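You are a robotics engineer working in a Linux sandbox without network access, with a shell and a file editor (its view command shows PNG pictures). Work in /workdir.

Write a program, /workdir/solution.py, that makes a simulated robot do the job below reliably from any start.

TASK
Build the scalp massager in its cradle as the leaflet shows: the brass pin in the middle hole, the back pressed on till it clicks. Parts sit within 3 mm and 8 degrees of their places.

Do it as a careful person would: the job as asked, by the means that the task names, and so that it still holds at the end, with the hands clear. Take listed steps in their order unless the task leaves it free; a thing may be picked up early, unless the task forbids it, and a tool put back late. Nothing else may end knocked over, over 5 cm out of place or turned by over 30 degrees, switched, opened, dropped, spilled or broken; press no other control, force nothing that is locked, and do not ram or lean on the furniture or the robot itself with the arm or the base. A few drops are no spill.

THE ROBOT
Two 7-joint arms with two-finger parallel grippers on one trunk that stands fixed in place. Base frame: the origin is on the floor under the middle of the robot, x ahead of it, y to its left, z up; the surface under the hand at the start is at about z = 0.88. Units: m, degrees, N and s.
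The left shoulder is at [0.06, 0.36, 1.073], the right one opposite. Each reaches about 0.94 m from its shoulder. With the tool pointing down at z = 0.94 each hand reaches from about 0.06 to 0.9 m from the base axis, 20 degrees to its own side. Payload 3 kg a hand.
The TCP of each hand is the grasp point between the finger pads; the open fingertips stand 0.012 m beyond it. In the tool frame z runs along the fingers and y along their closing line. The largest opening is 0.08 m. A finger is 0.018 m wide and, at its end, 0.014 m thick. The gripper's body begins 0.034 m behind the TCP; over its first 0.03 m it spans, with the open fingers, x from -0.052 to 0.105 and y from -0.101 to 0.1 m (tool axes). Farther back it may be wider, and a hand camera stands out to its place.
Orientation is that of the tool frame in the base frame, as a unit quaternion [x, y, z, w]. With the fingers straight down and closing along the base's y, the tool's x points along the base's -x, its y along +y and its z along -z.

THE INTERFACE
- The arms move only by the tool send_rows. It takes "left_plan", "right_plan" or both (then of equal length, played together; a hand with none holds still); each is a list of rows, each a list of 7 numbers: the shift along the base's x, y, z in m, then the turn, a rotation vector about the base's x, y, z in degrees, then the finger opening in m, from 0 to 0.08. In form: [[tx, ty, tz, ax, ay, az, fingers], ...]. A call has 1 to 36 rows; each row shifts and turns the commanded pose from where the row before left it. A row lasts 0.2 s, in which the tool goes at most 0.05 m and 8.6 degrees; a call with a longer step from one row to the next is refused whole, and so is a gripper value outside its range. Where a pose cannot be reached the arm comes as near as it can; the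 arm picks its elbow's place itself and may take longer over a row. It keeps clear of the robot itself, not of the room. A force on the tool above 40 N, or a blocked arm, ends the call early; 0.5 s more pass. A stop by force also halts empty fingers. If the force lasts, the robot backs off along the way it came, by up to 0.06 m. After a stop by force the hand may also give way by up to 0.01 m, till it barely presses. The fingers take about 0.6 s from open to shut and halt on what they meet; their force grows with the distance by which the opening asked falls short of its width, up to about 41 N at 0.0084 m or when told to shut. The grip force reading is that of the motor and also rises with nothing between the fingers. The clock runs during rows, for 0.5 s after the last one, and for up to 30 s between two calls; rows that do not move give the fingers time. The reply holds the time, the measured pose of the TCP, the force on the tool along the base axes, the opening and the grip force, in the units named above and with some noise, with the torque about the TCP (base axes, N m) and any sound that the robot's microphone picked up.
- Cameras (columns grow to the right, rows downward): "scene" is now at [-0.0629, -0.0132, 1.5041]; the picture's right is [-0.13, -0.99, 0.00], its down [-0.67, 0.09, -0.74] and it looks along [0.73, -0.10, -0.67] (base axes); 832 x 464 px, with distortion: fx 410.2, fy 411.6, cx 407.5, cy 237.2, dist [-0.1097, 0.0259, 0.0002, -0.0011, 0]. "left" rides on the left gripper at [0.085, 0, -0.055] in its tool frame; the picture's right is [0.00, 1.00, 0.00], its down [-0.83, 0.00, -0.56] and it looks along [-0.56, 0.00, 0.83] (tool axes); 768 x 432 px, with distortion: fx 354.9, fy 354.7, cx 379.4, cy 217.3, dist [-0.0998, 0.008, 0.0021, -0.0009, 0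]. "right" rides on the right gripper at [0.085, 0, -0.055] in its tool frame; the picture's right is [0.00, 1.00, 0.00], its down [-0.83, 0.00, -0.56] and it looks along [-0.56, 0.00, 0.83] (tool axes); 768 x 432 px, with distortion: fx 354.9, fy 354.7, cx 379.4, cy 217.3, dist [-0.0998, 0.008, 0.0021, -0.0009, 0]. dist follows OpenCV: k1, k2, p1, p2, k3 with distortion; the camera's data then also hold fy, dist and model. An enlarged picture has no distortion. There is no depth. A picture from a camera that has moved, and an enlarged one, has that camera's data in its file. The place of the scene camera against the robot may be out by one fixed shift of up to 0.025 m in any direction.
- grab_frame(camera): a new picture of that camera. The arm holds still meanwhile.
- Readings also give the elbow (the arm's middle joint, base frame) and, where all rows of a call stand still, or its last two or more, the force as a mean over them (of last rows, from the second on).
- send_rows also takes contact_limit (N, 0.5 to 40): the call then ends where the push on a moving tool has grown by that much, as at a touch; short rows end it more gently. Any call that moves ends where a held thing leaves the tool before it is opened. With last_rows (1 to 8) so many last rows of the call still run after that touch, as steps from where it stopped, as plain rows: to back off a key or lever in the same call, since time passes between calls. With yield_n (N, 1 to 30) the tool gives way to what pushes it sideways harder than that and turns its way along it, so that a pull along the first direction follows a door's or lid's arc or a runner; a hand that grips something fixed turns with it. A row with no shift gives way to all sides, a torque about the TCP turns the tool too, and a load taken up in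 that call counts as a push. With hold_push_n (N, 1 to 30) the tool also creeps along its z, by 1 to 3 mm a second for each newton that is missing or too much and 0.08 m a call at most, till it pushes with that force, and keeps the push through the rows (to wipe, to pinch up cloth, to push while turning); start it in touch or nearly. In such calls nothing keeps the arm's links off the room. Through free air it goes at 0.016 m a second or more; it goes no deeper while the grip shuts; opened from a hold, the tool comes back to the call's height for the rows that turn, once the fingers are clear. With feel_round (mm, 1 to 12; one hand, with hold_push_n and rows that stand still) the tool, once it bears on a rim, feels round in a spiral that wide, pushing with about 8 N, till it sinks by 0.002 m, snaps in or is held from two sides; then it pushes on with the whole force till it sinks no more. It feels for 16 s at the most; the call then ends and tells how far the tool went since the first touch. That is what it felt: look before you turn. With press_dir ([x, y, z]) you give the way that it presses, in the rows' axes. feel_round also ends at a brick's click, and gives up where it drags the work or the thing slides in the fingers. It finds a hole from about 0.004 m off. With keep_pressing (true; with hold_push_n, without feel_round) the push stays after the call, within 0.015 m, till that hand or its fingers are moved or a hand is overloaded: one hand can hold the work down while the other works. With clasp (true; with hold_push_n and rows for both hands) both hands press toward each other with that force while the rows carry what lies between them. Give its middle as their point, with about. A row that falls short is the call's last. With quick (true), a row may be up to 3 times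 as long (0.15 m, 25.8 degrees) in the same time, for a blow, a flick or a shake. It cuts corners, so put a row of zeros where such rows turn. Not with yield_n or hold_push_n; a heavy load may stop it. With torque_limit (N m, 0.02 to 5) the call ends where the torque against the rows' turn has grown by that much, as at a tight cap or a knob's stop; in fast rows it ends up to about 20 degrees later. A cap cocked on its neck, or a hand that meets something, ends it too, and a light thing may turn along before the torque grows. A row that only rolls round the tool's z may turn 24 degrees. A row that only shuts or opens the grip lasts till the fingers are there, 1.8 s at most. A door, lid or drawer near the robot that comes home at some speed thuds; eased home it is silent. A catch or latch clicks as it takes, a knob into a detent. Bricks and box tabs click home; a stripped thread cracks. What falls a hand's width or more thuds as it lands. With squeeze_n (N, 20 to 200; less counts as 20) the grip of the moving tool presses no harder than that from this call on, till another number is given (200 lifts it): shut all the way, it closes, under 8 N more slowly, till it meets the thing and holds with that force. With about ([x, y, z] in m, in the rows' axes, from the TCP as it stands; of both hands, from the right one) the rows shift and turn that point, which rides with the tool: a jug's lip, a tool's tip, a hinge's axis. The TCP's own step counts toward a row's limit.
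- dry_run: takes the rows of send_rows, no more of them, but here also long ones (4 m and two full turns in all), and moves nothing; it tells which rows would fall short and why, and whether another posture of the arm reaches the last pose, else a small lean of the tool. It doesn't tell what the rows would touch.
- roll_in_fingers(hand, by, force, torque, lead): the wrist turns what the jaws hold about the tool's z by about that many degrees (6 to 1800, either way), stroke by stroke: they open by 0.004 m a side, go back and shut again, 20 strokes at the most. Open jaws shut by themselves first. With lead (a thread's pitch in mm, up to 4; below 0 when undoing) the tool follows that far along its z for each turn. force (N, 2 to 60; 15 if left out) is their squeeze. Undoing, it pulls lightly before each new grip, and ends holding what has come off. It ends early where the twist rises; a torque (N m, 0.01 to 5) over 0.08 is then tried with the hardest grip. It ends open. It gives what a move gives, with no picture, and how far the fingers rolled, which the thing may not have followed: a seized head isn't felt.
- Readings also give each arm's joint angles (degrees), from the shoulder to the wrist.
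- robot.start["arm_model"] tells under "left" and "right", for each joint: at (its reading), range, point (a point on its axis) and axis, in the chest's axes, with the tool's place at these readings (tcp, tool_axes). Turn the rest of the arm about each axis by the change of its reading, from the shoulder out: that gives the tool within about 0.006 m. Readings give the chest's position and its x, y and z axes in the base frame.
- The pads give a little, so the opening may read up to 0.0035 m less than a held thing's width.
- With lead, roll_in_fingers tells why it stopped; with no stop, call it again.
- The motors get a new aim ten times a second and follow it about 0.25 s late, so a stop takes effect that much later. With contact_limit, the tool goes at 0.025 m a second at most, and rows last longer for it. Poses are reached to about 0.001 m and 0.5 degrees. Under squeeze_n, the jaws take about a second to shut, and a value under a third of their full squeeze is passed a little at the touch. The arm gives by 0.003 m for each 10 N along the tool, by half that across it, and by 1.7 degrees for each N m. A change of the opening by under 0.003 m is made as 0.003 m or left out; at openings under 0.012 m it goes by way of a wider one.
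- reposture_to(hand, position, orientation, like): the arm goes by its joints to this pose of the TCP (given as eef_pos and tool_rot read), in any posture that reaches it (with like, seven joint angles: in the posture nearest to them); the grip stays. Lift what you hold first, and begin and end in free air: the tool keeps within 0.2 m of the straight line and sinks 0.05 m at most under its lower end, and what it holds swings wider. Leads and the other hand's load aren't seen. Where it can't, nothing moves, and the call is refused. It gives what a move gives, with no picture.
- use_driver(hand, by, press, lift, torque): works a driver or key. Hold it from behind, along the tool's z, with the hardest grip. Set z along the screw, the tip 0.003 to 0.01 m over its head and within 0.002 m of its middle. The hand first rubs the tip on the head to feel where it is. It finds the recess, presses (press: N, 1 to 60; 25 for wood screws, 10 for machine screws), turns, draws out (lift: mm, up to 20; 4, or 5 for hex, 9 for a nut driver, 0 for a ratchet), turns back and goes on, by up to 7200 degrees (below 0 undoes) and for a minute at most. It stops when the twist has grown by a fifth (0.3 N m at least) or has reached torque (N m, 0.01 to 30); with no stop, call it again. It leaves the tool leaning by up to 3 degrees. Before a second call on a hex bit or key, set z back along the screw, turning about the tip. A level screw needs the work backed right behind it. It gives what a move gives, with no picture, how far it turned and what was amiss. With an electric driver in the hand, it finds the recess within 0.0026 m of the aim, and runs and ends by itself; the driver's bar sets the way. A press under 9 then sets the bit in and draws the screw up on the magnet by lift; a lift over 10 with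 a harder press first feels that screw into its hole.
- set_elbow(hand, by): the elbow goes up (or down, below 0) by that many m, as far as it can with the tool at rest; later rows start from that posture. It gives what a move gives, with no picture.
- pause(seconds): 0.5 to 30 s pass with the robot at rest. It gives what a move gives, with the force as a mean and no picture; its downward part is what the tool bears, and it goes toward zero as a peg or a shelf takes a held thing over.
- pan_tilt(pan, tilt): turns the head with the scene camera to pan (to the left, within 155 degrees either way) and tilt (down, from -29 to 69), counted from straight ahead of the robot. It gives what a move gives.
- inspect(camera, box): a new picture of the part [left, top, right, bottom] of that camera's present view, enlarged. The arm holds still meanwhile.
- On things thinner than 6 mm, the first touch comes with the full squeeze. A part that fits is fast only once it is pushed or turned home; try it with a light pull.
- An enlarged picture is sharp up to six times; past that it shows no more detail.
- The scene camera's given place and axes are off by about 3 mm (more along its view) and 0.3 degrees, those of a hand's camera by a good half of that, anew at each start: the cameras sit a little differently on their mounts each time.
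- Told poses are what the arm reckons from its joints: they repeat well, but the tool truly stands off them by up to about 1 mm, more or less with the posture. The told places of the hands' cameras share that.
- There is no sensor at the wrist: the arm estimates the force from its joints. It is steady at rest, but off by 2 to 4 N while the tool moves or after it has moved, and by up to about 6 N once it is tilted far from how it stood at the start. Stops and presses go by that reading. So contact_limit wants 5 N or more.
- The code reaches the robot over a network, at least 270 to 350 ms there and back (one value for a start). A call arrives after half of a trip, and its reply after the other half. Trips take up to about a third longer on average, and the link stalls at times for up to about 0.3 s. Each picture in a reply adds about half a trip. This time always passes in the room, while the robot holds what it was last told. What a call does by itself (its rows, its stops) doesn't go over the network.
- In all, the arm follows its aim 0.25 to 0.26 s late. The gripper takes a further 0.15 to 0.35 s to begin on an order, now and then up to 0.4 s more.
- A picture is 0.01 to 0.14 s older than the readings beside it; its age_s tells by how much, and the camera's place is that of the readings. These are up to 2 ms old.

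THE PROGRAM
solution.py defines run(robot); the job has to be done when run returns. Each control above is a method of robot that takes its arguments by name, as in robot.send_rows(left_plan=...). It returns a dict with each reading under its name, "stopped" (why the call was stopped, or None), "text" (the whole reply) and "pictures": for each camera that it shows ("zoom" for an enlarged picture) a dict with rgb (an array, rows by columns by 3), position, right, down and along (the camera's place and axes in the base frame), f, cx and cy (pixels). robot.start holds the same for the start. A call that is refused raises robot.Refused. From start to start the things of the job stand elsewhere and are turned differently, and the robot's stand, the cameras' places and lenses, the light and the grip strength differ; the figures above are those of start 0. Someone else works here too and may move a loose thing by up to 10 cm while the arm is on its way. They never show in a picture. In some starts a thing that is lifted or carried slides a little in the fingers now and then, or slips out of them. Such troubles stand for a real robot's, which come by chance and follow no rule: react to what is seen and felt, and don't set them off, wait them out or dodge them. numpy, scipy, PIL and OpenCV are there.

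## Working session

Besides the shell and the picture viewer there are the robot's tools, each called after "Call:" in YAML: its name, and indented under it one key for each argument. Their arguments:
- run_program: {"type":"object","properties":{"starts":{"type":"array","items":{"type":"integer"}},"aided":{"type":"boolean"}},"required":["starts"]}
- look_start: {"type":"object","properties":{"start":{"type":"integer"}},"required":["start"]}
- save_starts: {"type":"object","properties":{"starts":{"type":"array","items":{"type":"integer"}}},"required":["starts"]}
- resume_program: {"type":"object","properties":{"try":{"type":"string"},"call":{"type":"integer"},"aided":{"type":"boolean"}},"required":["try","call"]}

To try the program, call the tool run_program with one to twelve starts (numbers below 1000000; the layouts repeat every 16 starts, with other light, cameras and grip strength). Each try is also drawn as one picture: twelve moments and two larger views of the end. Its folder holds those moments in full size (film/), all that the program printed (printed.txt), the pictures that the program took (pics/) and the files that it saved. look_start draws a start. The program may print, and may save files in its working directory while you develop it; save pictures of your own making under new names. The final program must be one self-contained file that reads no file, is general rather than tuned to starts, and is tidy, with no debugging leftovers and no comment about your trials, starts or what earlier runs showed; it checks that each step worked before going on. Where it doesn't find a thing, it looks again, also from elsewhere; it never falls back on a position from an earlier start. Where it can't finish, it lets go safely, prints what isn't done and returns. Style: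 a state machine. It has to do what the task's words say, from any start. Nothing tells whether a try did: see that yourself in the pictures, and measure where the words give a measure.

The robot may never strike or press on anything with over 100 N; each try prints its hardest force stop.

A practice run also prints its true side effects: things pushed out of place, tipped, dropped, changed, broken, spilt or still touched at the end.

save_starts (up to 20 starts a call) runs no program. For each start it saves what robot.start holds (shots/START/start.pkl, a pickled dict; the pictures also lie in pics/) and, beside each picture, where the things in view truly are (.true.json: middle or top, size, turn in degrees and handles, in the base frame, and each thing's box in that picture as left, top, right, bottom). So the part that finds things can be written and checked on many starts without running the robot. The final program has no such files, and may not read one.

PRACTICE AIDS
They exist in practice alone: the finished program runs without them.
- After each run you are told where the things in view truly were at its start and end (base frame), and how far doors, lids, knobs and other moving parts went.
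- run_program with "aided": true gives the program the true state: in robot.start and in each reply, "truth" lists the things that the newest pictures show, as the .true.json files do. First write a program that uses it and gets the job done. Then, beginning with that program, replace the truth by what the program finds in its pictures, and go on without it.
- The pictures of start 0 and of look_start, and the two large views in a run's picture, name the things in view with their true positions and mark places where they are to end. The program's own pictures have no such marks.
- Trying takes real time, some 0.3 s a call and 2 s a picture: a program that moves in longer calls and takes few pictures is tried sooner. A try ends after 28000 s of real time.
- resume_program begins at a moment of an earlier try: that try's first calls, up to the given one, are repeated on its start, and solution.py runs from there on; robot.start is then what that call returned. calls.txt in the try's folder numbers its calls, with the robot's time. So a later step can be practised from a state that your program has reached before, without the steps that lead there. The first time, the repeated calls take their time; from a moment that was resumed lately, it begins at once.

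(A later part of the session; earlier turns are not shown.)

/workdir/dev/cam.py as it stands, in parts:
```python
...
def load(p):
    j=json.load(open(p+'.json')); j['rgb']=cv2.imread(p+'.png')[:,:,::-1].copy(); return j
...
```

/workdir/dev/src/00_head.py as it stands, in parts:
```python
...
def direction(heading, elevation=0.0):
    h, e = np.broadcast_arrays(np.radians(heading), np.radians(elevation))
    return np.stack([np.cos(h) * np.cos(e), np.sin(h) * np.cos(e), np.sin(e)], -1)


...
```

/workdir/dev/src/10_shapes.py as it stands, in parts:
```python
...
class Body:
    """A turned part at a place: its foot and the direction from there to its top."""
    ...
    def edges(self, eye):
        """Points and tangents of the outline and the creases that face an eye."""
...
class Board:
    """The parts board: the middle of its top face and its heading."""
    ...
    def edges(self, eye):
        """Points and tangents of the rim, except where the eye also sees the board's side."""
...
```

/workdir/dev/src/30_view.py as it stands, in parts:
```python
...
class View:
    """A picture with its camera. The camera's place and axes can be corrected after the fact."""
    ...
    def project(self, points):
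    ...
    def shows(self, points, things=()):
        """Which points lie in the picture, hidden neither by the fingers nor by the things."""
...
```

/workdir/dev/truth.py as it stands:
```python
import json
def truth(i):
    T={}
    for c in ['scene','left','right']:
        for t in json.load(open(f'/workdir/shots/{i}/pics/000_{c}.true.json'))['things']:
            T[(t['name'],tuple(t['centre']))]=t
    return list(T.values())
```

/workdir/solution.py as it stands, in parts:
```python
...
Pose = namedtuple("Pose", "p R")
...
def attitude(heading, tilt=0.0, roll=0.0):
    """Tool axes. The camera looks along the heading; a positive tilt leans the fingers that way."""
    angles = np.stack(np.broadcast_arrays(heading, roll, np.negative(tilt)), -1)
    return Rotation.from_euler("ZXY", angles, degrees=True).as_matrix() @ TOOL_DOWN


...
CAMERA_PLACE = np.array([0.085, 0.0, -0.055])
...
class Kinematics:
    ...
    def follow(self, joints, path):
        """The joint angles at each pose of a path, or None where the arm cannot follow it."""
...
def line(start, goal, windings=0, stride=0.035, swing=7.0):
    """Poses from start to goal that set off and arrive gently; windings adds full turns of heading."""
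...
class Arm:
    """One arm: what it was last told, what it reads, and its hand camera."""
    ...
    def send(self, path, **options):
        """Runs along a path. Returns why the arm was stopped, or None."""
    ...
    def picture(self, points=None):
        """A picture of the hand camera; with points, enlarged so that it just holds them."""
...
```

View /workdir/dev/a.png

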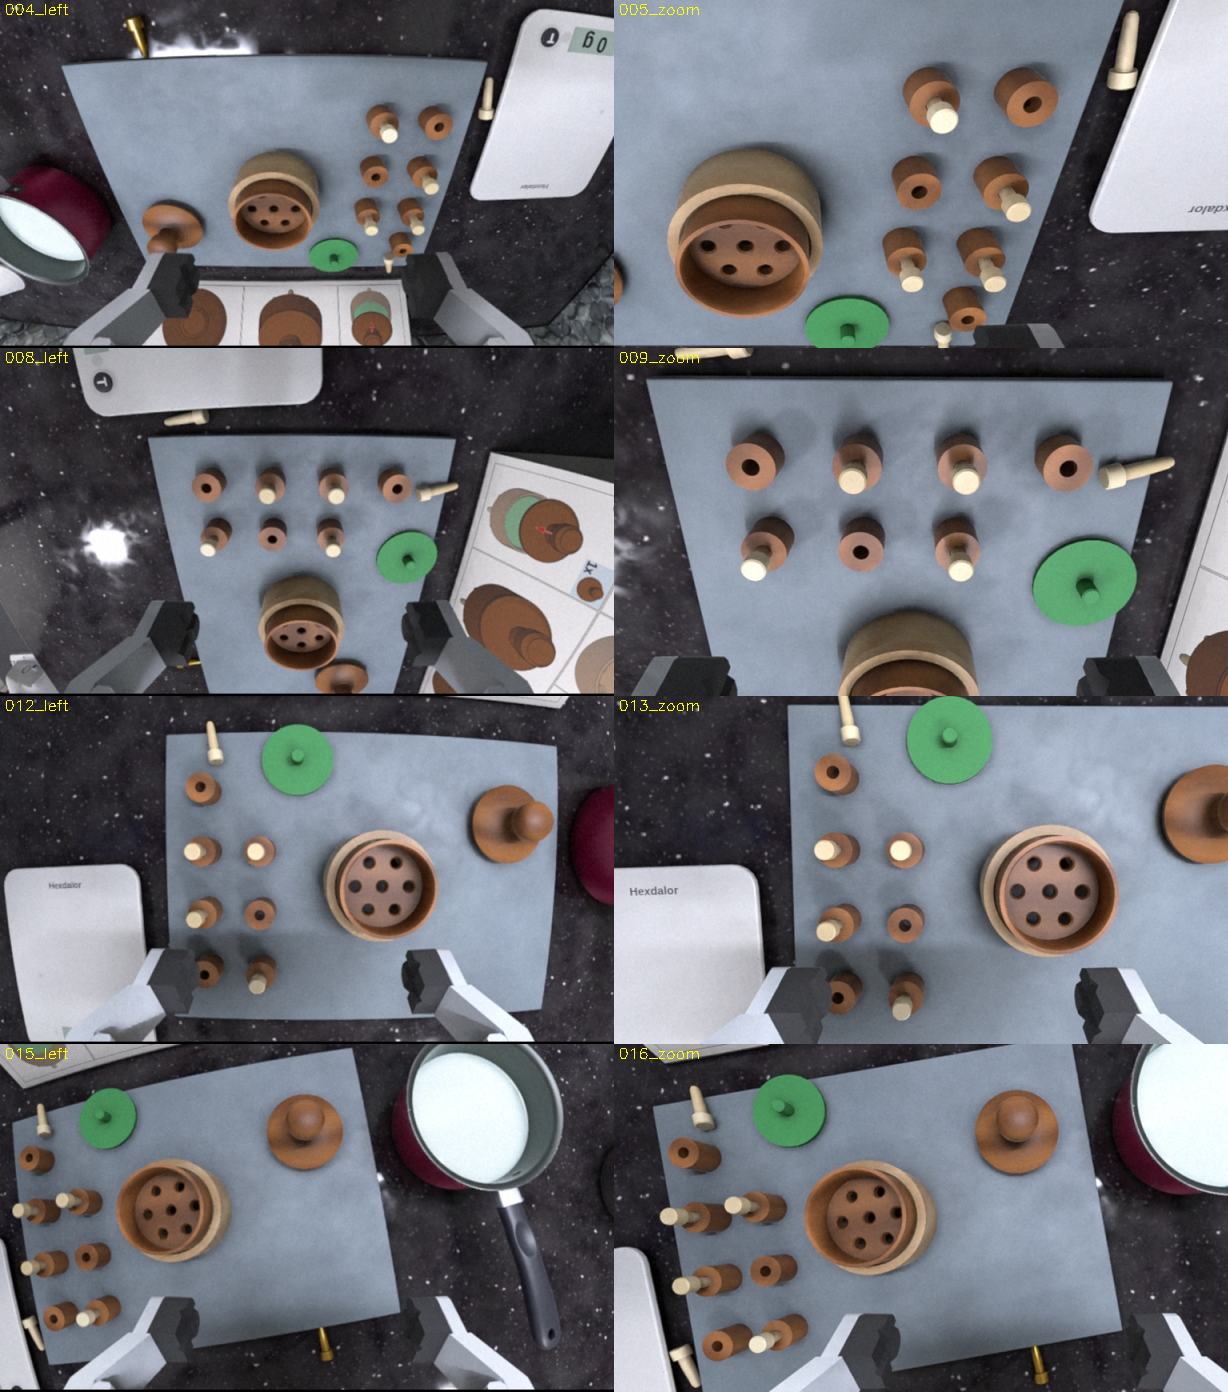

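View /workdir/start0/pics/000_scene.png

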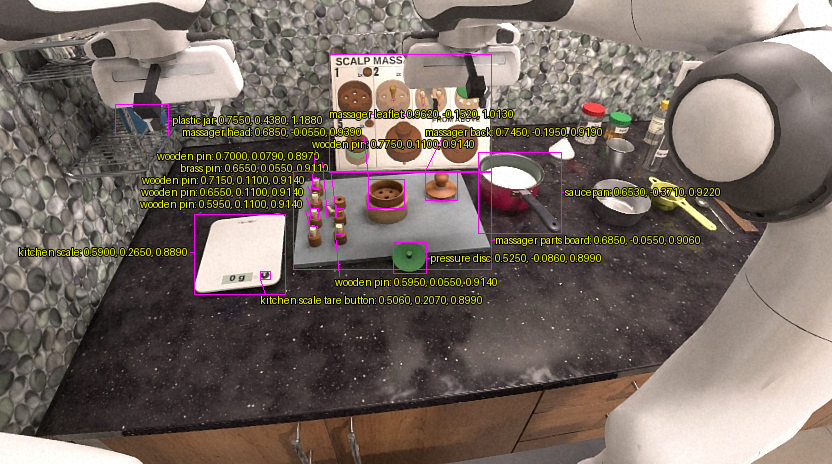

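```bash
cd /workdir && cat dev/plotlay.py dev/cam.py && ls shots shots/0 shots/0/pics && python3 -c "
import json;print(json.dumps(json.load(open('shots/0/pics/000_scene.true.json')))[:3000])"
```

```text
import sys; sys.path.insert(0,'dev')
from truth import truth
import numpy as np, cv2
S=1.15
tiles=[]
for i in range(16):
    im=np.full((440,440,3),40,np.uint8)
    T=truth(i); h=np.array([t for t in T if t['name']=='massager head'][0]['centre'][:2])
    px=lambda p:(int((255-p[1])*S*16),int((190-p[0])*S*16))
    cv2.rectangle(im,px((150,210)),px((-150,-210)),(140,130,120),-1,shift=4)
    cv2.rectangle(im,px((15,235)),px((-205,405)),(240,240,240),-1,shift=4)
    c=lambda p,r,col,t=-1: cv2.circle(im,px(p),int(r*S*16),col,t,cv2.LINE_AA,4)
    c((0,0),49,(90,140,180)); c((0,0),40,(40,70,140))
    for s in [(-90,110),(-30,110),(30,110),(-90,165),(-30,165),(30,165),(90,165)]: c(s,14,(40,70,140))
    for t in T:
        p=(np.array(t['centre'][:2])-h)*1e3
        if t['name']=='pressure disc': c(p,35,(60,140,60)); c(p,5,(30,90,30))
        if t['name']=='massager back': c(p,40,(40,80,160))
        if 'pin' in t['name']:
            col=(0,200,255) if 'brass' in t['name'] else (200,230,240)
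            if t['tilt']<30: c(p,7,col); continue
            a=np.radians(t['yaw']-90); u=np.array([np.cos(a),np.sin(a)]); v=np.array([-u[1],u[0]]); L=t['size'][2]*500
            pts=[p+u*x+v*y for x,y in [(-L,3),(L-10,4.5),(L-10,7),(L,7),(L,-7),(L-10,-7),(L-10,-4.5),(-L,-3)]]
            cv2.fillPoly(im,[np.array([px(q) for q in pts])],col,cv2.LINE_AA,4)
    cv2.putText(im,f'{i} {h}',(5,15),0,0.5,(0,255,255),1); tiles.append(im)
cv2.imwrite('dev/a.png',np.vstack([np.hstack(tiles[k:k+4]) for k in range(0,16,4)]))
import json, cv2, numpy as np
def load(p):
    j=json.load(open(p+'.json')); j['rgb']=cv2.imread(p+'.png')[:,:,::-1].copy(); return j
def M(c): return np.array([c['right'],c['down'],c['along']])
def proj(c,P):
    X=(np.atleast_2d(P)-c['position'])@M(c).T
    return X[:,:2]/X[:,2:]*c['f']+[c['cx'],c['cy']]
def ray(c,uv):
    return M(c).T@np.array([(uv[0]-c['cx'])/c['f'],(uv[1]-c['cy'])/c['f'],1])
def hit(c,uv,p0,n):
    d=ray(c,uv); o=np.array(c['position']); n=np.array(n,float)
    return o+d*((np.array(p0)-o)@n)/(d@n)
def hz(c,uv,z): return hit(c,uv,[0,0,z],[0,0,1])
shots:
0
1
10
1004
11
12
13
14
15
16
17
2
2007
23
3
39
4
5
6
7
8
9

shots/0:
pics
start.pkl

shots/0/pics:
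000_left.json
000_left.png
000_left.true.json
000_right.json
000_right.png
000_right.true.json
000_scene.json
000_scene.png
000_scene.true.json
{"time_s": 0.0, "things": [{"name": "brass pin", "centre": [0.655, 0.055, 0.911], "size": [0.014, 0.014, 0.038], "yaw": -90.0, "tilt": 0, "foot_top_z": [0.892, 0.93], "box": [335, 208, 343, 217]}, {"name": "wooden pin", "centre": [0.595, 0.11, 0.914], "size": [0.014, 0.014, 0.044], "yaw": -90.0, "tilt": 0, "foot_top_z": [0.892, 0.936], "box": [309, 226, 317, 237]}, {"name": "wooden pin", "centre": [0.595, 0.055, 0.914], "size": [0.014, 0.014, 0.044], "yaw": -90.0, "tilt": 0, "foot_top_z": [0.892, 0.936], "box": [335, 223, 343, 234]}, {"name": "wooden pin", "centre": [0.655, 0.11, 0.914], "size": [0.014, 0.014, 0.044], "yaw": -90.0, "tilt": 0, "foot_top_z": [0.892, 0.936], "box": [310, 208, 318, 219]}, {"name": "wooden pin", "centre": [0.715, 0.11, 0.914], "size": [0.014, 0.014, 0.044], "yaw": -90.0, "tilt": 0, "foot_top_z": [0.892, 0.936], "box": [311, 193, 319, 203]}, {"name": "wooden pin", "centre": [0.7, 0.079, 0.897], "size": [0.014, 0.014, 0.044], "yaw": -65.0, "tilt": 83, "foot_top_z": [0.886, 0.909], "box": [326, 205, 336, 217]}, {"name": "wooden pin", "centre": [0.775, 0.11, 0.914], "size": [0.014, 0.014, 0.044], "yaw": -90.0, "tilt": 0, "foot_top_z": [0.892, 0.936], "box": [312, 178, 319, 188]}, {"name": "pressure disc", "centre": [0.525, -0.086, 0.899], "size": [0.07, 0.07, 0.019], "yaw": 38.0, "tilt": 17, "foot_top_z": [0.876, 0.922], "box": [393, 242, 426, 273]}, {"name": "massager back", "centre": [0.745, -0.195, 0.919], "size": [0.08, 0.079, 0.054], "yaw": -90.0, "tilt": 0, "foot_top_z": [0.892, 0.946], "box": [425, 171, 457, 200]}, {"name": "plastic jar", "centre": [0.755, 0.438, 1.188], "size": [0.084, 0.084, 0.137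], "yaw": -90.0, "tilt": 0, "foot_top_z": [1.12, 1.257], "box": [115, 104, 168, 135]}, {"name": "massager head", "centre": [0.685, -0.055, 0.939], "size": [0.08, 0.08, 0.031], "yaw": -90.0, "tilt": 0, "foot_top_z": [0.924, 0.955], "box": [368, 179, 404, 208]}, {"name": "saucepan", "centre": [0.653, -0.371, 0.922], "size": [0.313, 0.161, 0.084], "yaw": -175.0, "tilt": 0, "foot_top_z": [0.88, 0.964], "handles": [[0.565, -0.378, 0.953]], "box": [478, 152, 561, 233]}, {"name": "kitchen scale tare button", "centre": [0.506, 0.207, 0.899], "handles": [[0.506, 0.207, 0.901]], "moves": "slides", "axis": [0.0, 0.0, -1.0], "now": -0.0, "shut_open": [0.0, 0.002], "box": [260, 271, 270, 279]}, {"name": "kitchen scale", "centre": [0.59, 0.265, 0.889], "size": [0.17, 0.22, 0.018], "yaw": -88.0, "tilt": 0, "foot_top_z": [0.88, 0.898], "box": [194, 214, 285, 294]}, {"name": "massager parts board", "centre": [0.685, -0.055, 0.906], "size": [0.42, 0.3, 0.053], "yaw": -90.0, "tilt": 0, "foot_top_z": [0.88, 0.933], "box": [293, 171, 491, 269]}, {"name": "massager leaflet", "centre": [0.962, -0.152, 1.013], "size": [0.42, 0.193, 0.265], "yaw": -94.0, "tilt": 0, "foot_top_z": [0.88, 1.145], "box": [329, 54, 491, 172]}]}
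```

```bash
cd /workdir && python3 dev/plotlay.py && cp dev/a.png dev/layouts.png
```

```text
(no output)
```

View /workdir/dev/layouts.png

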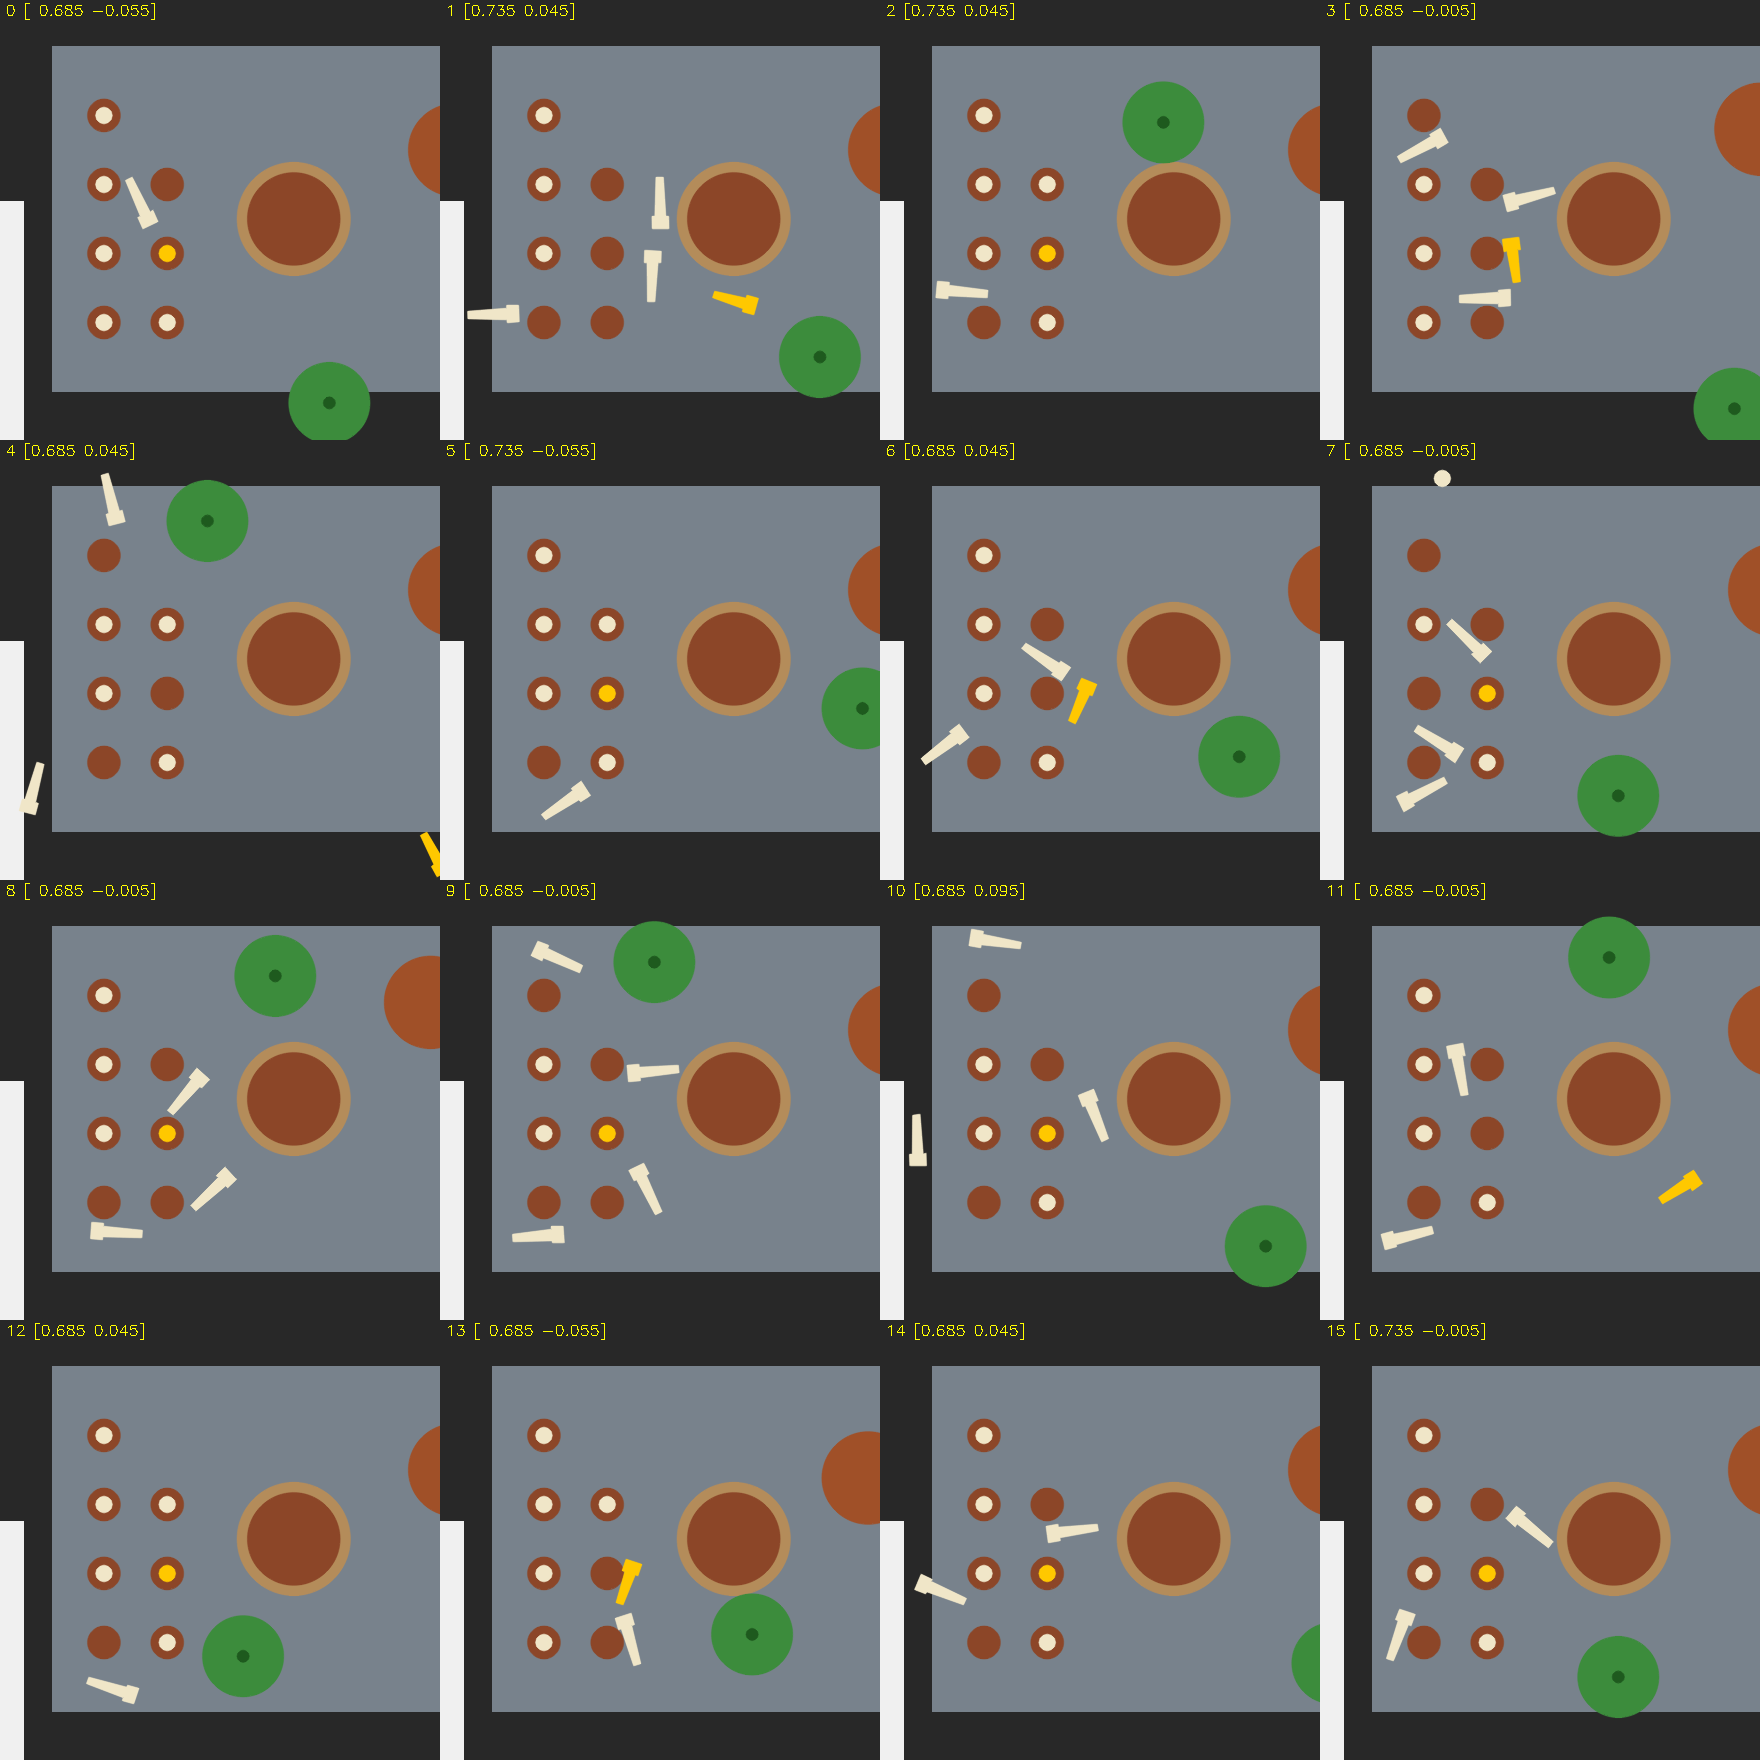

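```bash
cd /workdir && cat > dev/collect.py <<'EOF'
def run(robot):
    import pickle
    rd=dict(robot.start); L=Arm(robot,'left',rd); Rr=Arm(robot,'right',rd)
    cup=np.array([t for t in robot.start['truth'] if t['name']=='massager head'][0]['centre'])*[1,1,0]+[0,0,0.892]
    out=[]; truth={}
    def go(a,goal):
        for w in (0,-1,1):
            path=line(a.aim,goal,w); q=a.kinematics.follow(a.joints,path)
            if q is not None: break
        else:
            print('no path',a.side,np.round(goal.p,2)); return False
        s=a.send(path+[path[-1]])
        if s: print(s)
        return True
    class Tap:
        start=robot.start
        def __getattr__(s,n):
            def f(**k):
                r=getattr(robot,n)(**k)
                if r.get('pictures'):
                    pic=list(r['pictures'].values())[0]
                    out.append((pic,k['camera'],{a:b for a,b in rd.items() if a.startswith(('left_','right_'))}))
                    for t in r.get('truth',[]): truth[t['name'],tuple(t['centre'])]=t
                return r
            return f
    L.robot=Rr.robot=Tap()
    go(Rr,Pose(np.array([0.36,-0.36,1.2]),attitude(0)))
    go(L,Pose(np.array([0.36,0.36,1.2]),attitude(0)))
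    L.robot.grab_frame(camera='scene')
    for eye,R in [((-0.20,0.03,0.27),attitude(0,0)),((0.0,0.24,0.27),attitude(-90,-10)),((0.06,0.06,0.30),attitude(180,-34)),((-0.02,-0.11,0.30),attitude(170,-34)),((-0.11,0.08,0.30),attitude(180,-34))]:
        go(L,Pose(cup+eye-R@CAMERA_PLACE,R))
        L.picture()
    go(L,Pose(np.array([0.36,0.36,1.2]),attitude(0)))
    for eye,R in [((-0.20,-0.03,0.27),attitude(0,0)),((0.0,-0.24,0.27),attitude(90,-10)),((0.03,-0.06,0.30),attitude(180,-34))]:
        go(Rr,Pose(cup+eye-R@CAMERA_PLACE,R))
        Rr.picture()
    pickle.dump((robot.start,out,list(truth.values())),open('views.pkl','wb'))
EOF
cat dev/src/[0-3]*.py dev/collect.py > solution.py; python3 -c "import solution"
```

```text
(no output)
```

Call:
run_program:
  starts: [0,2,3,5,6,7,8,9]
  aided: true

```text
start 0: the program ran to its end; ended at 49 s after 20 calls; force stops 0; side effects: none; picture: runs/011_start0/film.png
truly, at the start (base frame, m): brass pin middle [0.655, 0.055, 0.911], turned -90.0 degrees; wooden pin middle [0.595, 0.11, 0.914], turned -90.0 degrees; wooden pin middle [0.595, 0.055, 0.914], turned -90.0 degrees; wooden pin middle [0.655, 0.11, 0.914], turned -90.0 degrees; wooden pin middle [0.715, 0.11, 0.914], turned -90.0 degrees; wooden pin middle [0.7, 0.079, 0.897], turned -65.0 degrees; wooden pin middle [0.775, 0.11, 0.914], turned -90.0 degrees; pressure disc middle [0.525, -0.086, 0.899], turned 38.0 degrees; massager back middle [0.745, -0.195, 0.919], turned -90.0 degrees; plastic jar middle [0.755, 0.438, 1.188], turned -90.0 degrees; massager head middle [0.685, -0.055, 0.939], turned -90.0 degrees; saucepan middle [0.653, -0.371, 0.922], turned -175.0 degrees; kitchen scale tare button middle [0.506, 0.207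, 0.899], slid to -0.0 (shut 0.0, open 0.002); kitchen scale middle [0.59, 0.265, 0.889], turned -88.0 degrees; massager parts board middle [0.685, -0.055, 0.906], turned -90.0 degrees; massager leaflet middle [0.962, -0.152, 1.013], turned -94.0 degrees
truly, at the end (base frame, m): brass pin middle [0.655, 0.055, 0.911], turned -90.0 degrees; wooden pin middle [0.595, 0.11, 0.914], turned -90.0 degrees; wooden pin middle [0.595, 0.055, 0.914], turned -90.0 degrees; wooden pin middle [0.655, 0.11, 0.914], turned -90.0 degrees; wooden pin middle [0.715, 0.11, 0.914], turned -90.0 degrees; wooden pin middle [0.7, 0.079, 0.897], turned -65.0 degrees; wooden pin middle [0.775, 0.11, 0.914], turned -90.0 degrees; pressure disc middle [0.525, -0.086, 0.899], turned 38.0 degrees; massager back middle [0.745, -0.195, 0.919], turned -90.0 degrees; massager head middle [0.685, -0.055, 0.939], turned -90.0 degrees; massager parts board middle [0.685, -0.055, 0.906], turned -90.0 degrees; saucepan middle [0.653, -0.371, 0.922], turned -175.0 degrees; massager leaflet middle [0.962, -0.152, 1.013], turned -94.0 degrees; kitchen scale tare button middle [0.506, 0.207, 0.899], slid to -0.0 (shut 0.0, open 0.002); kitchen scale middle [0.59, 0.265, 0.889], turned -88.0 degrees; plastic jar middle [0.755, 0.438, 1.188], turned -90.0 degrees
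truly, parts that move: kitchen scale tare button slides from 0 (shut) to 2 (open) mm: -0 at the start, -0 to -0 on the way, -0 at the end

start 2: the program ran to its end; ended at 49 s after 20 calls; force stops 0; side effects: none; picture: runs/011_start2/film.png
truly, at the start (base frame, m): brass pin middle [0.705, 0.155, 0.911], turned -90.0 degrees; wooden pin middle [0.672, 0.229, 0.897], turned 175.0 degrees; wooden pin middle [0.645, 0.155, 0.914], turned -90.0 degrees; wooden pin middle [0.705, 0.21, 0.914], turned -90.0 degrees; wooden pin middle [0.765, 0.21, 0.914], turned -90.0 degrees; wooden pin middle [0.765, 0.155, 0.914], turned -90.0 degrees; wooden pin middle [0.825, 0.21, 0.914], turned -90.0 degrees; pressure disc middle [0.819, 0.054, 0.901], turned -32.0 degrees; massager back middle [0.795, -0.095, 0.919], turned -90.0 degrees; kitchen scale tare button middle [0.556, 0.307, 0.899], slid to -0.0 (shut 0.0, open 0.002); kitchen scale middle [0.64, 0.365, 0.889], turned -88.0 degrees; saucepan middle [0.703, -0.271, 0.922], turned -175.0 degrees; massager head middle [0.735, 0.045, 0.939], turned -90.0 degrees; plastic jar middle [0.805, 0.538, 1.188], turned -90.0 degrees; massager parts board middle [0.735, 0.045, 0.906], turned -90.0 degrees
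truly, at the end (base frame, m): brass pin middle [0.705, 0.155, 0.911], turned -90.0 degrees; wooden pin middle [0.672, 0.229, 0.897], turned 175.0 degrees; wooden pin middle [0.645, 0.155, 0.914], turned -90.0 degrees; wooden pin middle [0.705, 0.21, 0.914], turned -90.0 degrees; wooden pin middle [0.765, 0.21, 0.914], turned -90.0 degrees; wooden pin middle [0.765, 0.155, 0.914], turned -90.0 degrees; wooden pin middle [0.825, 0.21, 0.914], turned -90.0 degrees; pressure disc middle [0.819, 0.054, 0.901], turned -32.0 degrees; massager back middle [0.795, -0.095, 0.919], turned -90.0 degrees; massager head middle [0.735, 0.045, 0.939], turned -90.0 degrees; massager parts board middle [0.735, 0.045, 0.906], turned -90.0 degrees; saucepan middle [0.703, -0.271, 0.922], turned -175.0 degrees; massager leaflet middle [1.027, 0.08, 1.013], turned -91.0 degrees; kitchen scale tare button middle [0.556, 0.307, 0.899], slid to -0.0 (shut 0.0, open 0.002); kitchen scale middle [0.64, 0.365, 0.889], turned -88.0 degrees
truly, parts that move: kitchen scale tare button slides from 0 (shut) to 2 (open) mm: -0 at the start, -0 to -0 on the way, -0 at the end

start 3: the program ran to its end; ended at 50 s after 20 calls; force stops 0; side effects: none; picture: runs/011_start3/film.png
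truly, at the start (base frame, m): brass pin middle [0.649, 0.082, 0.898], turned 98.0 degrees; wooden pin middle [0.595, 0.16, 0.914], turned -90.0 degrees; wooden pin middle [0.616, 0.107, 0.897], turned 1.0 degrees; wooden pin middle [0.655, 0.16, 0.914], turned -90.0 degrees; wooden pin middle [0.715, 0.16, 0.914], turned -90.0 degrees; wooden pin middle [0.704, 0.068, 0.897], turned -165.0 degrees; wooden pin middle [0.747, 0.162, 0.897], turned 28.0 degrees; pressure disc middle [0.52, -0.11, 0.898], turned 144.0 degrees; massager back middle [0.763, -0.133, 0.919], turned 13.0 degrees; kitchen scale tare button middle [0.506, 0.257, 0.899], slid to -0.0 (shut 0.0, open 0.002); massager head middle [0.685, -0.005, 0.939], turned -90.0 degrees; kitchen scale middle [0.59, 0.315, 0.889], turned -88.0 degrees; saucepan middle [0.653, -0.321, 0.922], turned -175.0 degrees; jar lid middle [0.755, 0.488, 1.252], turned -90.0 degrees; plastic jar middle [0.755, 0.488, 1.188], turned -90.0 degrees; massager parts board middle [0.685, -0.005, 0.906], turned -90.0 degrees
truly, at the end (base frame, m): brass pin middle [0.649, 0.082, 0.898], turned 98.0 degrees; wooden pin middle [0.595, 0.16, 0.914], turned -90.0 degrees; wooden pin middle [0.616, 0.107, 0.897], turned 1.0 degrees; wooden pin middle [0.655, 0.16, 0.914], turned -90.0 degrees; wooden pin middle [0.715, 0.16, 0.914], turned -90.0 degrees; wooden pin middle [0.704, 0.068, 0.897], turned -165.0 degrees; wooden pin middle [0.747, 0.162, 0.897], turned 28.0 degrees; pressure disc middle [0.52, -0.11, 0.898], turned 144.0 degrees; massager back middle [0.763, -0.133, 0.919], turned 13.0 degrees; massager head middle [0.685, -0.005, 0.939], turned -90.0 degrees; massager parts board middle [0.685, -0.005, 0.906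], turned -90.0 degrees; saucepan middle [0.653, -0.321, 0.922], turned -175.0 degrees; massager leaflet middle [0.967, 0.078, 1.013], turned -93.0 degrees; kitchen scale tare button middle [0.506, 0.257, 0.899], slid to -0.0 (shut 0.0, open 0.002); kitchen scale middle [0.59, 0.315, 0.889], turned -88.0 degrees; plastic jar middle [0.755, 0.488, 1.188], turned -90.0 degrees
truly, parts that move: kitchen scale tare button slides from 0 (shut) to 2 (open) mm: -0 at the start, -0 to -0 on the way, -0 at the end

start 5: the program ran to its end; ended at 50 s after 20 calls; force stops 0; side effects: none; picture: runs/011_start5/film.png
truly, at the start (base frame, m): brass pin middle [0.705, 0.055, 0.911], turned -90.0 degrees; wooden pin middle [0.61, 0.092, 0.897], turned 34.0 degrees; wooden pin middle [0.645, 0.055, 0.914], turned -90.0 degrees; wooden pin middle [0.705, 0.11, 0.914], turned -90.0 degrees; wooden pin middle [0.765, 0.11, 0.914], turned -90.0 degrees; wooden pin middle [0.765, 0.055, 0.914], turned -90.0 degrees; wooden pin middle [0.825, 0.11, 0.914], turned -90.0 degrees; pressure disc middle [0.692, -0.167, 0.901], turned -123.0 degrees; massager back middle [0.795, -0.195, 0.919], turned -90.0 degrees; kitchen scale tare button middle [0.556, 0.207, 0.899], slid to -0.0 (shut 0.0, open 0.002); kitchen scale middle [0.64, 0.265, 0.889], turned -88.0 degrees; plastic jar middle [0.805, 0.438, 1.188], turned -90.0 degrees; saucepan middle [0.703, -0.371, 0.922], turned -175.0 degrees; massager head middle [0.735, -0.055, 0.939], turned -90.0 degrees; massager parts board middle [0.735, -0.055, 0.906], turned -90.0 degrees
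truly, at the end (base frame, m): brass pin middle [0.705, 0.055, 0.911], turned -90.0 degrees; wooden pin middle [0.61, 0.092, 0.897], turned 34.0 degrees; wooden pin middle [0.645, 0.055, 0.914], turned -90.0 degrees; wooden pin middle [0.705, 0.11, 0.914], turned -90.0 degrees; wooden pin middle [0.765, 0.11, 0.914], turned -90.0 degrees; wooden pin middle [0.765, 0.055, 0.914], turned -90.0 degrees; wooden pin middle [0.825, 0.11, 0.914], turned -90.0 degrees; pressure disc middle [0.692, -0.167, 0.901], turned -123.0 degrees; massager back middle [0.795, -0.195, 0.919], turned -90.0 degrees; massager head middle [0.735, -0.055, 0.939], turned -90.0 degrees; massager parts board middle [0.735, -0.055, 0.906], turned -90.0 degrees; massager leaflet middle [1.001, -0.112, 1.013], turned -90.0 degrees; saucepan middle [0.703, -0.371, 0.922], turned -175.0 degrees; kitchen scale tare button middle [0.556, 0.207, 0.899], slid to -0.0 (shut 0.0, open 0.002); kitchen scale middle [0.64, 0.265, 0.889], turned -88.0 degrees
truly, parts that move: kitchen scale tare button slides from 0 (shut) to 2 (open) mm: -0 at the start, -0 to -0 on the way, -0 at the end

start 6: the program ran to its end; ended at 49 s after 20 calls; force stops 0; side effects: none; picture: runs/011_start6/film.png
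truly, at the start (base frame, m): brass pin middle [0.648, 0.126, 0.898], turned 67.0 degrees; wooden pin middle [0.609, 0.245, 0.897], turned 37.0 degrees; wooden pin middle [0.595, 0.155, 0.914], turned -90.0 degrees; wooden pin middle [0.655, 0.21, 0.914], turned -90.0 degrees; wooden pin middle [0.715, 0.21, 0.914], turned -90.0 degrees; wooden pin middle [0.684, 0.157, 0.897], turned -34.0 degrees; wooden pin middle [0.775, 0.21, 0.914], turned -90.0 degrees; pressure disc middle [0.6, -0.012, 0.901], turned -85.0 degrees; massager back middle [0.745, -0.095, 0.919], turned -90.0 degrees; kitchen scale tare button middle [0.506, 0.307, 0.899], slid to -0.0 (shut 0.0, open 0.002); kitchen scale middle [0.59, 0.365, 0.889], turned -88.0 degrees; plastic jar middle [0.755, 0.538, 1.188], turned -90.0 degrees; jar lid middle [0.755, 0.538, 1.252], turned -90.0 degrees; massager head middle [0.685, 0.045, 0.939], turned -90.0 degrees; saucepan middle [0.653, -0.271, 0.922], turned -175.0 degrees; massager parts board middle [0.685, 0.045, 0.906], turned -90.0 degrees
truly, at the end (base frame, m): brass pin middle [0.648, 0.126, 0.898], turned 67.0 degrees; wooden pin middle [0.609, 0.245, 0.897], turned 37.0 degrees; wooden pin middle [0.595, 0.155, 0.914], turned -90.0 degrees; wooden pin middle [0.655, 0.21, 0.914], turned -90.0 degrees; wooden pin middle [0.715, 0.21, 0.914], turned -90.0 degrees; wooden pin middle [0.684, 0.157, 0.897], turned -34.0 degrees; wooden pin middle [0.775, 0.21, 0.914], turned -90.0 degrees; pressure disc middle [0.6, -0.012, 0.901], turned -85.0 degrees; massager back middle [0.745, -0.095, 0.919], turned -90.0 degrees; massager head middle [0.685, 0.045, 0.939], turned -90.0 degrees; massager parts board middle [0.685, 0.045, 0.906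], turned -90.0 degrees; massager leaflet middle [0.96, 0.021, 1.013], turned -93.0 degrees; saucepan middle [0.653, -0.271, 0.922], turned -175.0 degrees; kitchen scale tare button middle [0.506, 0.307, 0.899], slid to -0.0 (shut 0.0, open 0.002); kitchen scale middle [0.59, 0.365, 0.889], turned -88.0 degrees; plastic jar middle [0.755, 0.538, 1.188], turned -90.0 degrees
truly, parts that move: kitchen scale tare button slides from 0 (shut) to 2 (open) mm: -0 at the start, -0 to -0 on the way, -0 at the end

start 7: the program ran to its end; ended at 50 s after 20 calls; force stops 0; side effects: none; picture: runs/011_start7/film.png
truly, at the start (base frame, m): brass pin middle [0.655, 0.105, 0.911], turned -90.0 degrees; wooden pin middle [0.569, 0.161, 0.897], turned -153.0 degrees; wooden pin middle [0.595, 0.105, 0.914], turned -90.0 degrees; wooden pin middle [0.613, 0.148, 0.897], turned -32.0 degrees; wooden pin middle [0.715, 0.16, 0.914], turned -90.0 degrees; wooden pin middle [0.702, 0.122, 0.897], turned -44.0 degrees; wooden pin middle [0.842, 0.144, 0.902], turned 172.0 degrees; pressure disc middle [0.566, -0.009, 0.901], turned -39.0 degrees; massager back middle [0.745, -0.145, 0.919], turned -90.0 degrees; jar lid middle [0.755, 0.488, 1.252], turned -90.0 degrees; plastic jar middle [0.755, 0.488, 1.188], turned -90.0 degrees; saucepan middle [0.653, -0.321, 0.922], turned -175.0 degrees; massager head middle [0.685, -0.005, 0.939], turned -90.0 degrees; kitchen scale tare button middle [0.506, 0.257, 0.899], slid to -0.0 (shut 0.0, open 0.002); kitchen scale middle [0.59, 0.315, 0.889], turned -88.0 degrees; massager parts board middle [0.685, -0.005, 0.906], turned -90.0 degrees
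truly, at the end (base frame, m): brass pin middle [0.655, 0.105, 0.911], turned -90.0 degrees; wooden pin middle [0.569, 0.161, 0.897], turned -153.0 degrees; wooden pin middle [0.595, 0.105, 0.914], turned -90.0 degrees; wooden pin middle [0.613, 0.148, 0.897], turned -32.0 degrees; wooden pin middle [0.715, 0.16, 0.914], turned -90.0 degrees; wooden pin middle [0.702, 0.122, 0.897], turned -44.0 degrees; wooden pin middle [0.842, 0.144, 0.902], turned 172.0 degrees; pressure disc middle [0.566, -0.009, 0.901], turned -39.0 degrees; massager back middle [0.745, -0.145, 0.919], turned -90.0 degrees; massager head middle [0.685, -0.005, 0.939], turned -90.0 degrees; massager parts board middle [0.685, -0.005, 0.906], turned -90.0 degrees; saucepan middle [0.653, -0.321, 0.922], turned -175.0 degrees; massager leaflet middle [0.976, 0.016, 1.013], turned -89.0 degrees; kitchen scale tare button middle [0.506, 0.257, 0.899], slid to -0.0 (shut 0.0, open 0.002); kitchen scale middle [0.59, 0.315, 0.889], turned -88.0 degrees; plastic jar middle [0.755, 0.488, 1.188], turned -90.0 degrees
truly, parts that move: kitchen scale tare button slides from 0 (shut) to 2 (open) mm: -0 at the start, -0 to -0 on the way, -0 at the end

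start 8: the program ran to its end; ended at 50 s after 20 calls; force stops 0; side effects: none; picture: runs/011_start8/film.png
truly, at the start (base frame, m): brass pin middle [0.655, 0.105, 0.911], turned -90.0 degrees; wooden pin middle [0.569, 0.149, 0.897], turned 176.0 degrees; wooden pin middle [0.605, 0.066, 0.897], turned 43.0 degrees; wooden pin middle [0.655, 0.16, 0.914], turned -90.0 degrees; wooden pin middle [0.715, 0.16, 0.914], turned -90.0 degrees; wooden pin middle [0.69, 0.088, 0.897], turned 50.0 degrees; wooden pin middle [0.775, 0.16, 0.914], turned -90.0 degrees; pressure disc middle [0.792, 0.011, 0.901], turned 12.0 degrees; massager back middle [0.769, -0.124, 0.919], turned -93.0 degrees; jar lid middle [0.755, 0.488, 1.252], turned -90.0 degrees; plastic jar middle [0.755, 0.488, 1.188], turned -90.0 degrees; massager head middle [0.685, -0.005, 0.939], turned -90.0 degrees; kitchen scale tare button middle [0.506, 0.257, 0.899], slid to -0.0 (shut 0.0, open 0.002); kitchen scale middle [0.59, 0.315, 0.889], turned -88.0 degrees; massager parts board middle [0.685, -0.005, 0.906], turned -90.0 degrees; saucepan middle [0.653, -0.321, 0.922], turned -175.0 degrees
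truly, at the end (base frame, m): brass pin middle [0.655, 0.105, 0.911], turned -90.0 degrees; wooden pin middle [0.569, 0.149, 0.897], turned 176.0 degrees; wooden pin middle [0.605, 0.066, 0.897], turned 43.0 degrees; wooden pin middle [0.655, 0.16, 0.914], turned -90.0 degrees; wooden pin middle [0.715, 0.16, 0.914], turned -90.0 degrees; wooden pin middle [0.69, 0.088, 0.897], turned 50.0 degrees; wooden pin middle [0.775, 0.16, 0.914], turned -90.0 degrees; pressure disc middle [0.792, 0.011, 0.901], turned 12.0 degrees; massager back middle [0.769, -0.124, 0.919], turned -93.0 degrees; massager head middle [0.685, -0.005, 0.939], turned -90.0 degrees; massager parts board middle [0.685, -0.005, 0.906], turned -90.0 degrees; saucepan middle [0.653, -0.321, 0.922], turned -175.0 degrees; massager leaflet middle [0.967, -0.073, 1.013], turned -91.0 degrees; kitchen scale tare button middle [0.506, 0.257, 0.899], slid to -0.0 (shut 0.0, open 0.002); kitchen scale middle [0.59, 0.315, 0.889], turned -88.0 degrees; plastic jar middle [0.755, 0.488, 1.188], turned -90.0 degrees
truly, parts that move: kitchen scale tare button slides from 0 (shut) to 2 (open) mm: -0 at the start, -0 to -0 on the way, -0 at the end

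start 9: the program ran to its end; ended at 49 s after 20 calls; force stops 0; side effects: none; picture: runs/011_start9/film.png
truly, at the start (base frame, m): brass pin middle [0.655, 0.105, 0.911], turned -90.0 degrees; wooden pin middle [0.566, 0.165, 0.897], turned 4.0 degrees; wooden pin middle [0.606, 0.07, 0.897], turned 116.0 degrees; wooden pin middle [0.655, 0.16, 0.914], turned -90.0 degrees; wooden pin middle [0.715, 0.16, 0.914], turned -90.0 degrees; wooden pin middle [0.709, 0.065, 0.897], turned -175.0 degrees; wooden pin middle [0.807, 0.148, 0.897], turned 156.0 degrees; pressure disc middle [0.804, 0.064, 0.901], turned 120.0 degrees; massager back middle [0.745, -0.145, 0.919], turned -90.0 degrees; kitchen scale tare button middle [0.506, 0.257, 0.899], slid to -0.0 (shut 0.0, open 0.002); kitchen scale middle [0.59, 0.315, 0.889], turned -88.0 degrees; plastic jar middle [0.755, 0.488, 1.188], turned -90.0 degrees; massager head middle [0.685, -0.005, 0.939], turned -90.0 degrees; saucepan middle [0.653, -0.321, 0.922], turned -175.0 degrees
truly, at the end (base frame, m): brass pin middle [0.655, 0.105, 0.911], turned -90.0 degrees; wooden pin middle [0.566, 0.165, 0.897], turned 4.0 degrees; wooden pin middle [0.606, 0.07, 0.897], turned 116.0 degrees; wooden pin middle [0.655, 0.16, 0.914], turned -90.0 degrees; wooden pin middle [0.715, 0.16, 0.914], turned -90.0 degrees; wooden pin middle [0.709, 0.065, 0.897], turned -175.0 degrees; wooden pin middle [0.807, 0.148, 0.897], turned 156.0 degrees; pressure disc middle [0.804, 0.064, 0.901], turned 120.0 degrees; massager back middle [0.745, -0.145, 0.919], turned -90.0 degrees; massager head middle [0.685, -0.005, 0.939], turned -90.0 degrees; massager parts board middle [0.685, -0.005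, 0.906], turned -90.0 degrees; saucepan middle [0.653, -0.321, 0.922], turned -175.0 degrees; massager leaflet middle [0.98, -0.011, 1.013], turned -92.0 degrees; kitchen scale tare button middle [0.506, 0.257, 0.899], slid to -0.0 (shut 0.0, open 0.002); kitchen scale middle [0.59, 0.315, 0.889], turned -88.0 degrees; plastic jar middle [0.755, 0.488, 1.188], turned -90.0 degrees
truly, parts that move: kitchen scale tare button slides from 0 (shut) to 2 (open) mm: -0 at the start, -0 to -0 on the way, -0 at the end
```

```bash
cd /workdir && cat > dev/data.py <<'EOF'
import sys, pickle, glob, types, importlib, json
import numpy as np, cv2
def build():
    src=''.join(open(f).read() for f in sorted(glob.glob('/workdir/dev/src/*.py')))
    open('/workdir/dev/built.py','w').write(src)
    sys.path.insert(0,'/workdir/dev'); return importlib.import_module('built')
S=build()
class FakeArm:
    def __init__(s,side,start=None): s.side=side; s.camera_error=np.zeros(3); s.camera_turn=np.zeros(3); s.readings={}
    pose=S.Arm.pose; width=S.Arm.width
def load(k):
    f=sorted(glob.glob(f'/workdir/runs/01[01]_start{k}/views.pkl'))[-1]
    start,out,truth=pickle.load(open(f,'rb'))
    arms={s:FakeArm(s) for s in ('left','right')}; V={'left':[],'right':[],'scene':[]}
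    for pic,side,rd in out:
        if side=='scene': V['scene'].append(S.View(pic)); continue
        if pic.get('dist') is None: continue
        arms[side].readings=rd; V[side].append(S.View(pic,arms[side]))
    return start,V,truth,arms
SH={'wooden pin':'WOOD','brass pin':'BRASS','pressure disc':'DISC','massager back':'BACK','massager head':'HEAD'}
def bodies(truth):
    out=[]
    for t in truth:
        if t['name'] in SH:
            sh=getattr(S,SH[t['name']]); ax=S.direction(t['yaw']-90,90-t['tilt'])
            out.append(S.Body(sh,np.array(t['centre'])-ax*sh.length/2,ax))
    return out
def draw(view,things,occl=(),scale=2,col=(0,255,255),im=None):
    if im is None: im=cv2.resize(np.ascontiguousarray(view.rgb[:,:,::-1]),None,fx=scale,fy=scale,interpolation=cv2.INTER_CUBIC)
    for b in things:
        p,t=b.edges(view.eye)
        if not len(p): continue
        p=p[view.shows(p,list(occl))]
        if not len(p): continue
        for u in view.project(p): cv2.circle(im,tuple(np.round(((u+0.5)*scale-0.5)*8).astype(int)),6,col,-1,cv2.LINE_AA,3)
    return im
EOF
cat > dev/t1.py <<'EOF'
from data import *
start,V,truth,arms=load(3)
B=bodies(truth); cup=[b for b in B if b.shape is S.HEAD][0]
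board=S.Board([*cup.foot[:2],0.892],0)
things=B+board.stands+[board.cradle]
ims=[draw(v,things+[board],things+[board],scale=1.3) for v in V['left'][:4]+V['right'][1:]]
cv2.imwrite('/workdir/dev/a.png',np.vstack([np.hstack(ims[k:k+2]) for k in (0,2,4)]))
EOF
cd dev && time python3 t1.py
```

```text
real	0m1.028s
user	0m1.101s
sys	0m0.106s
```

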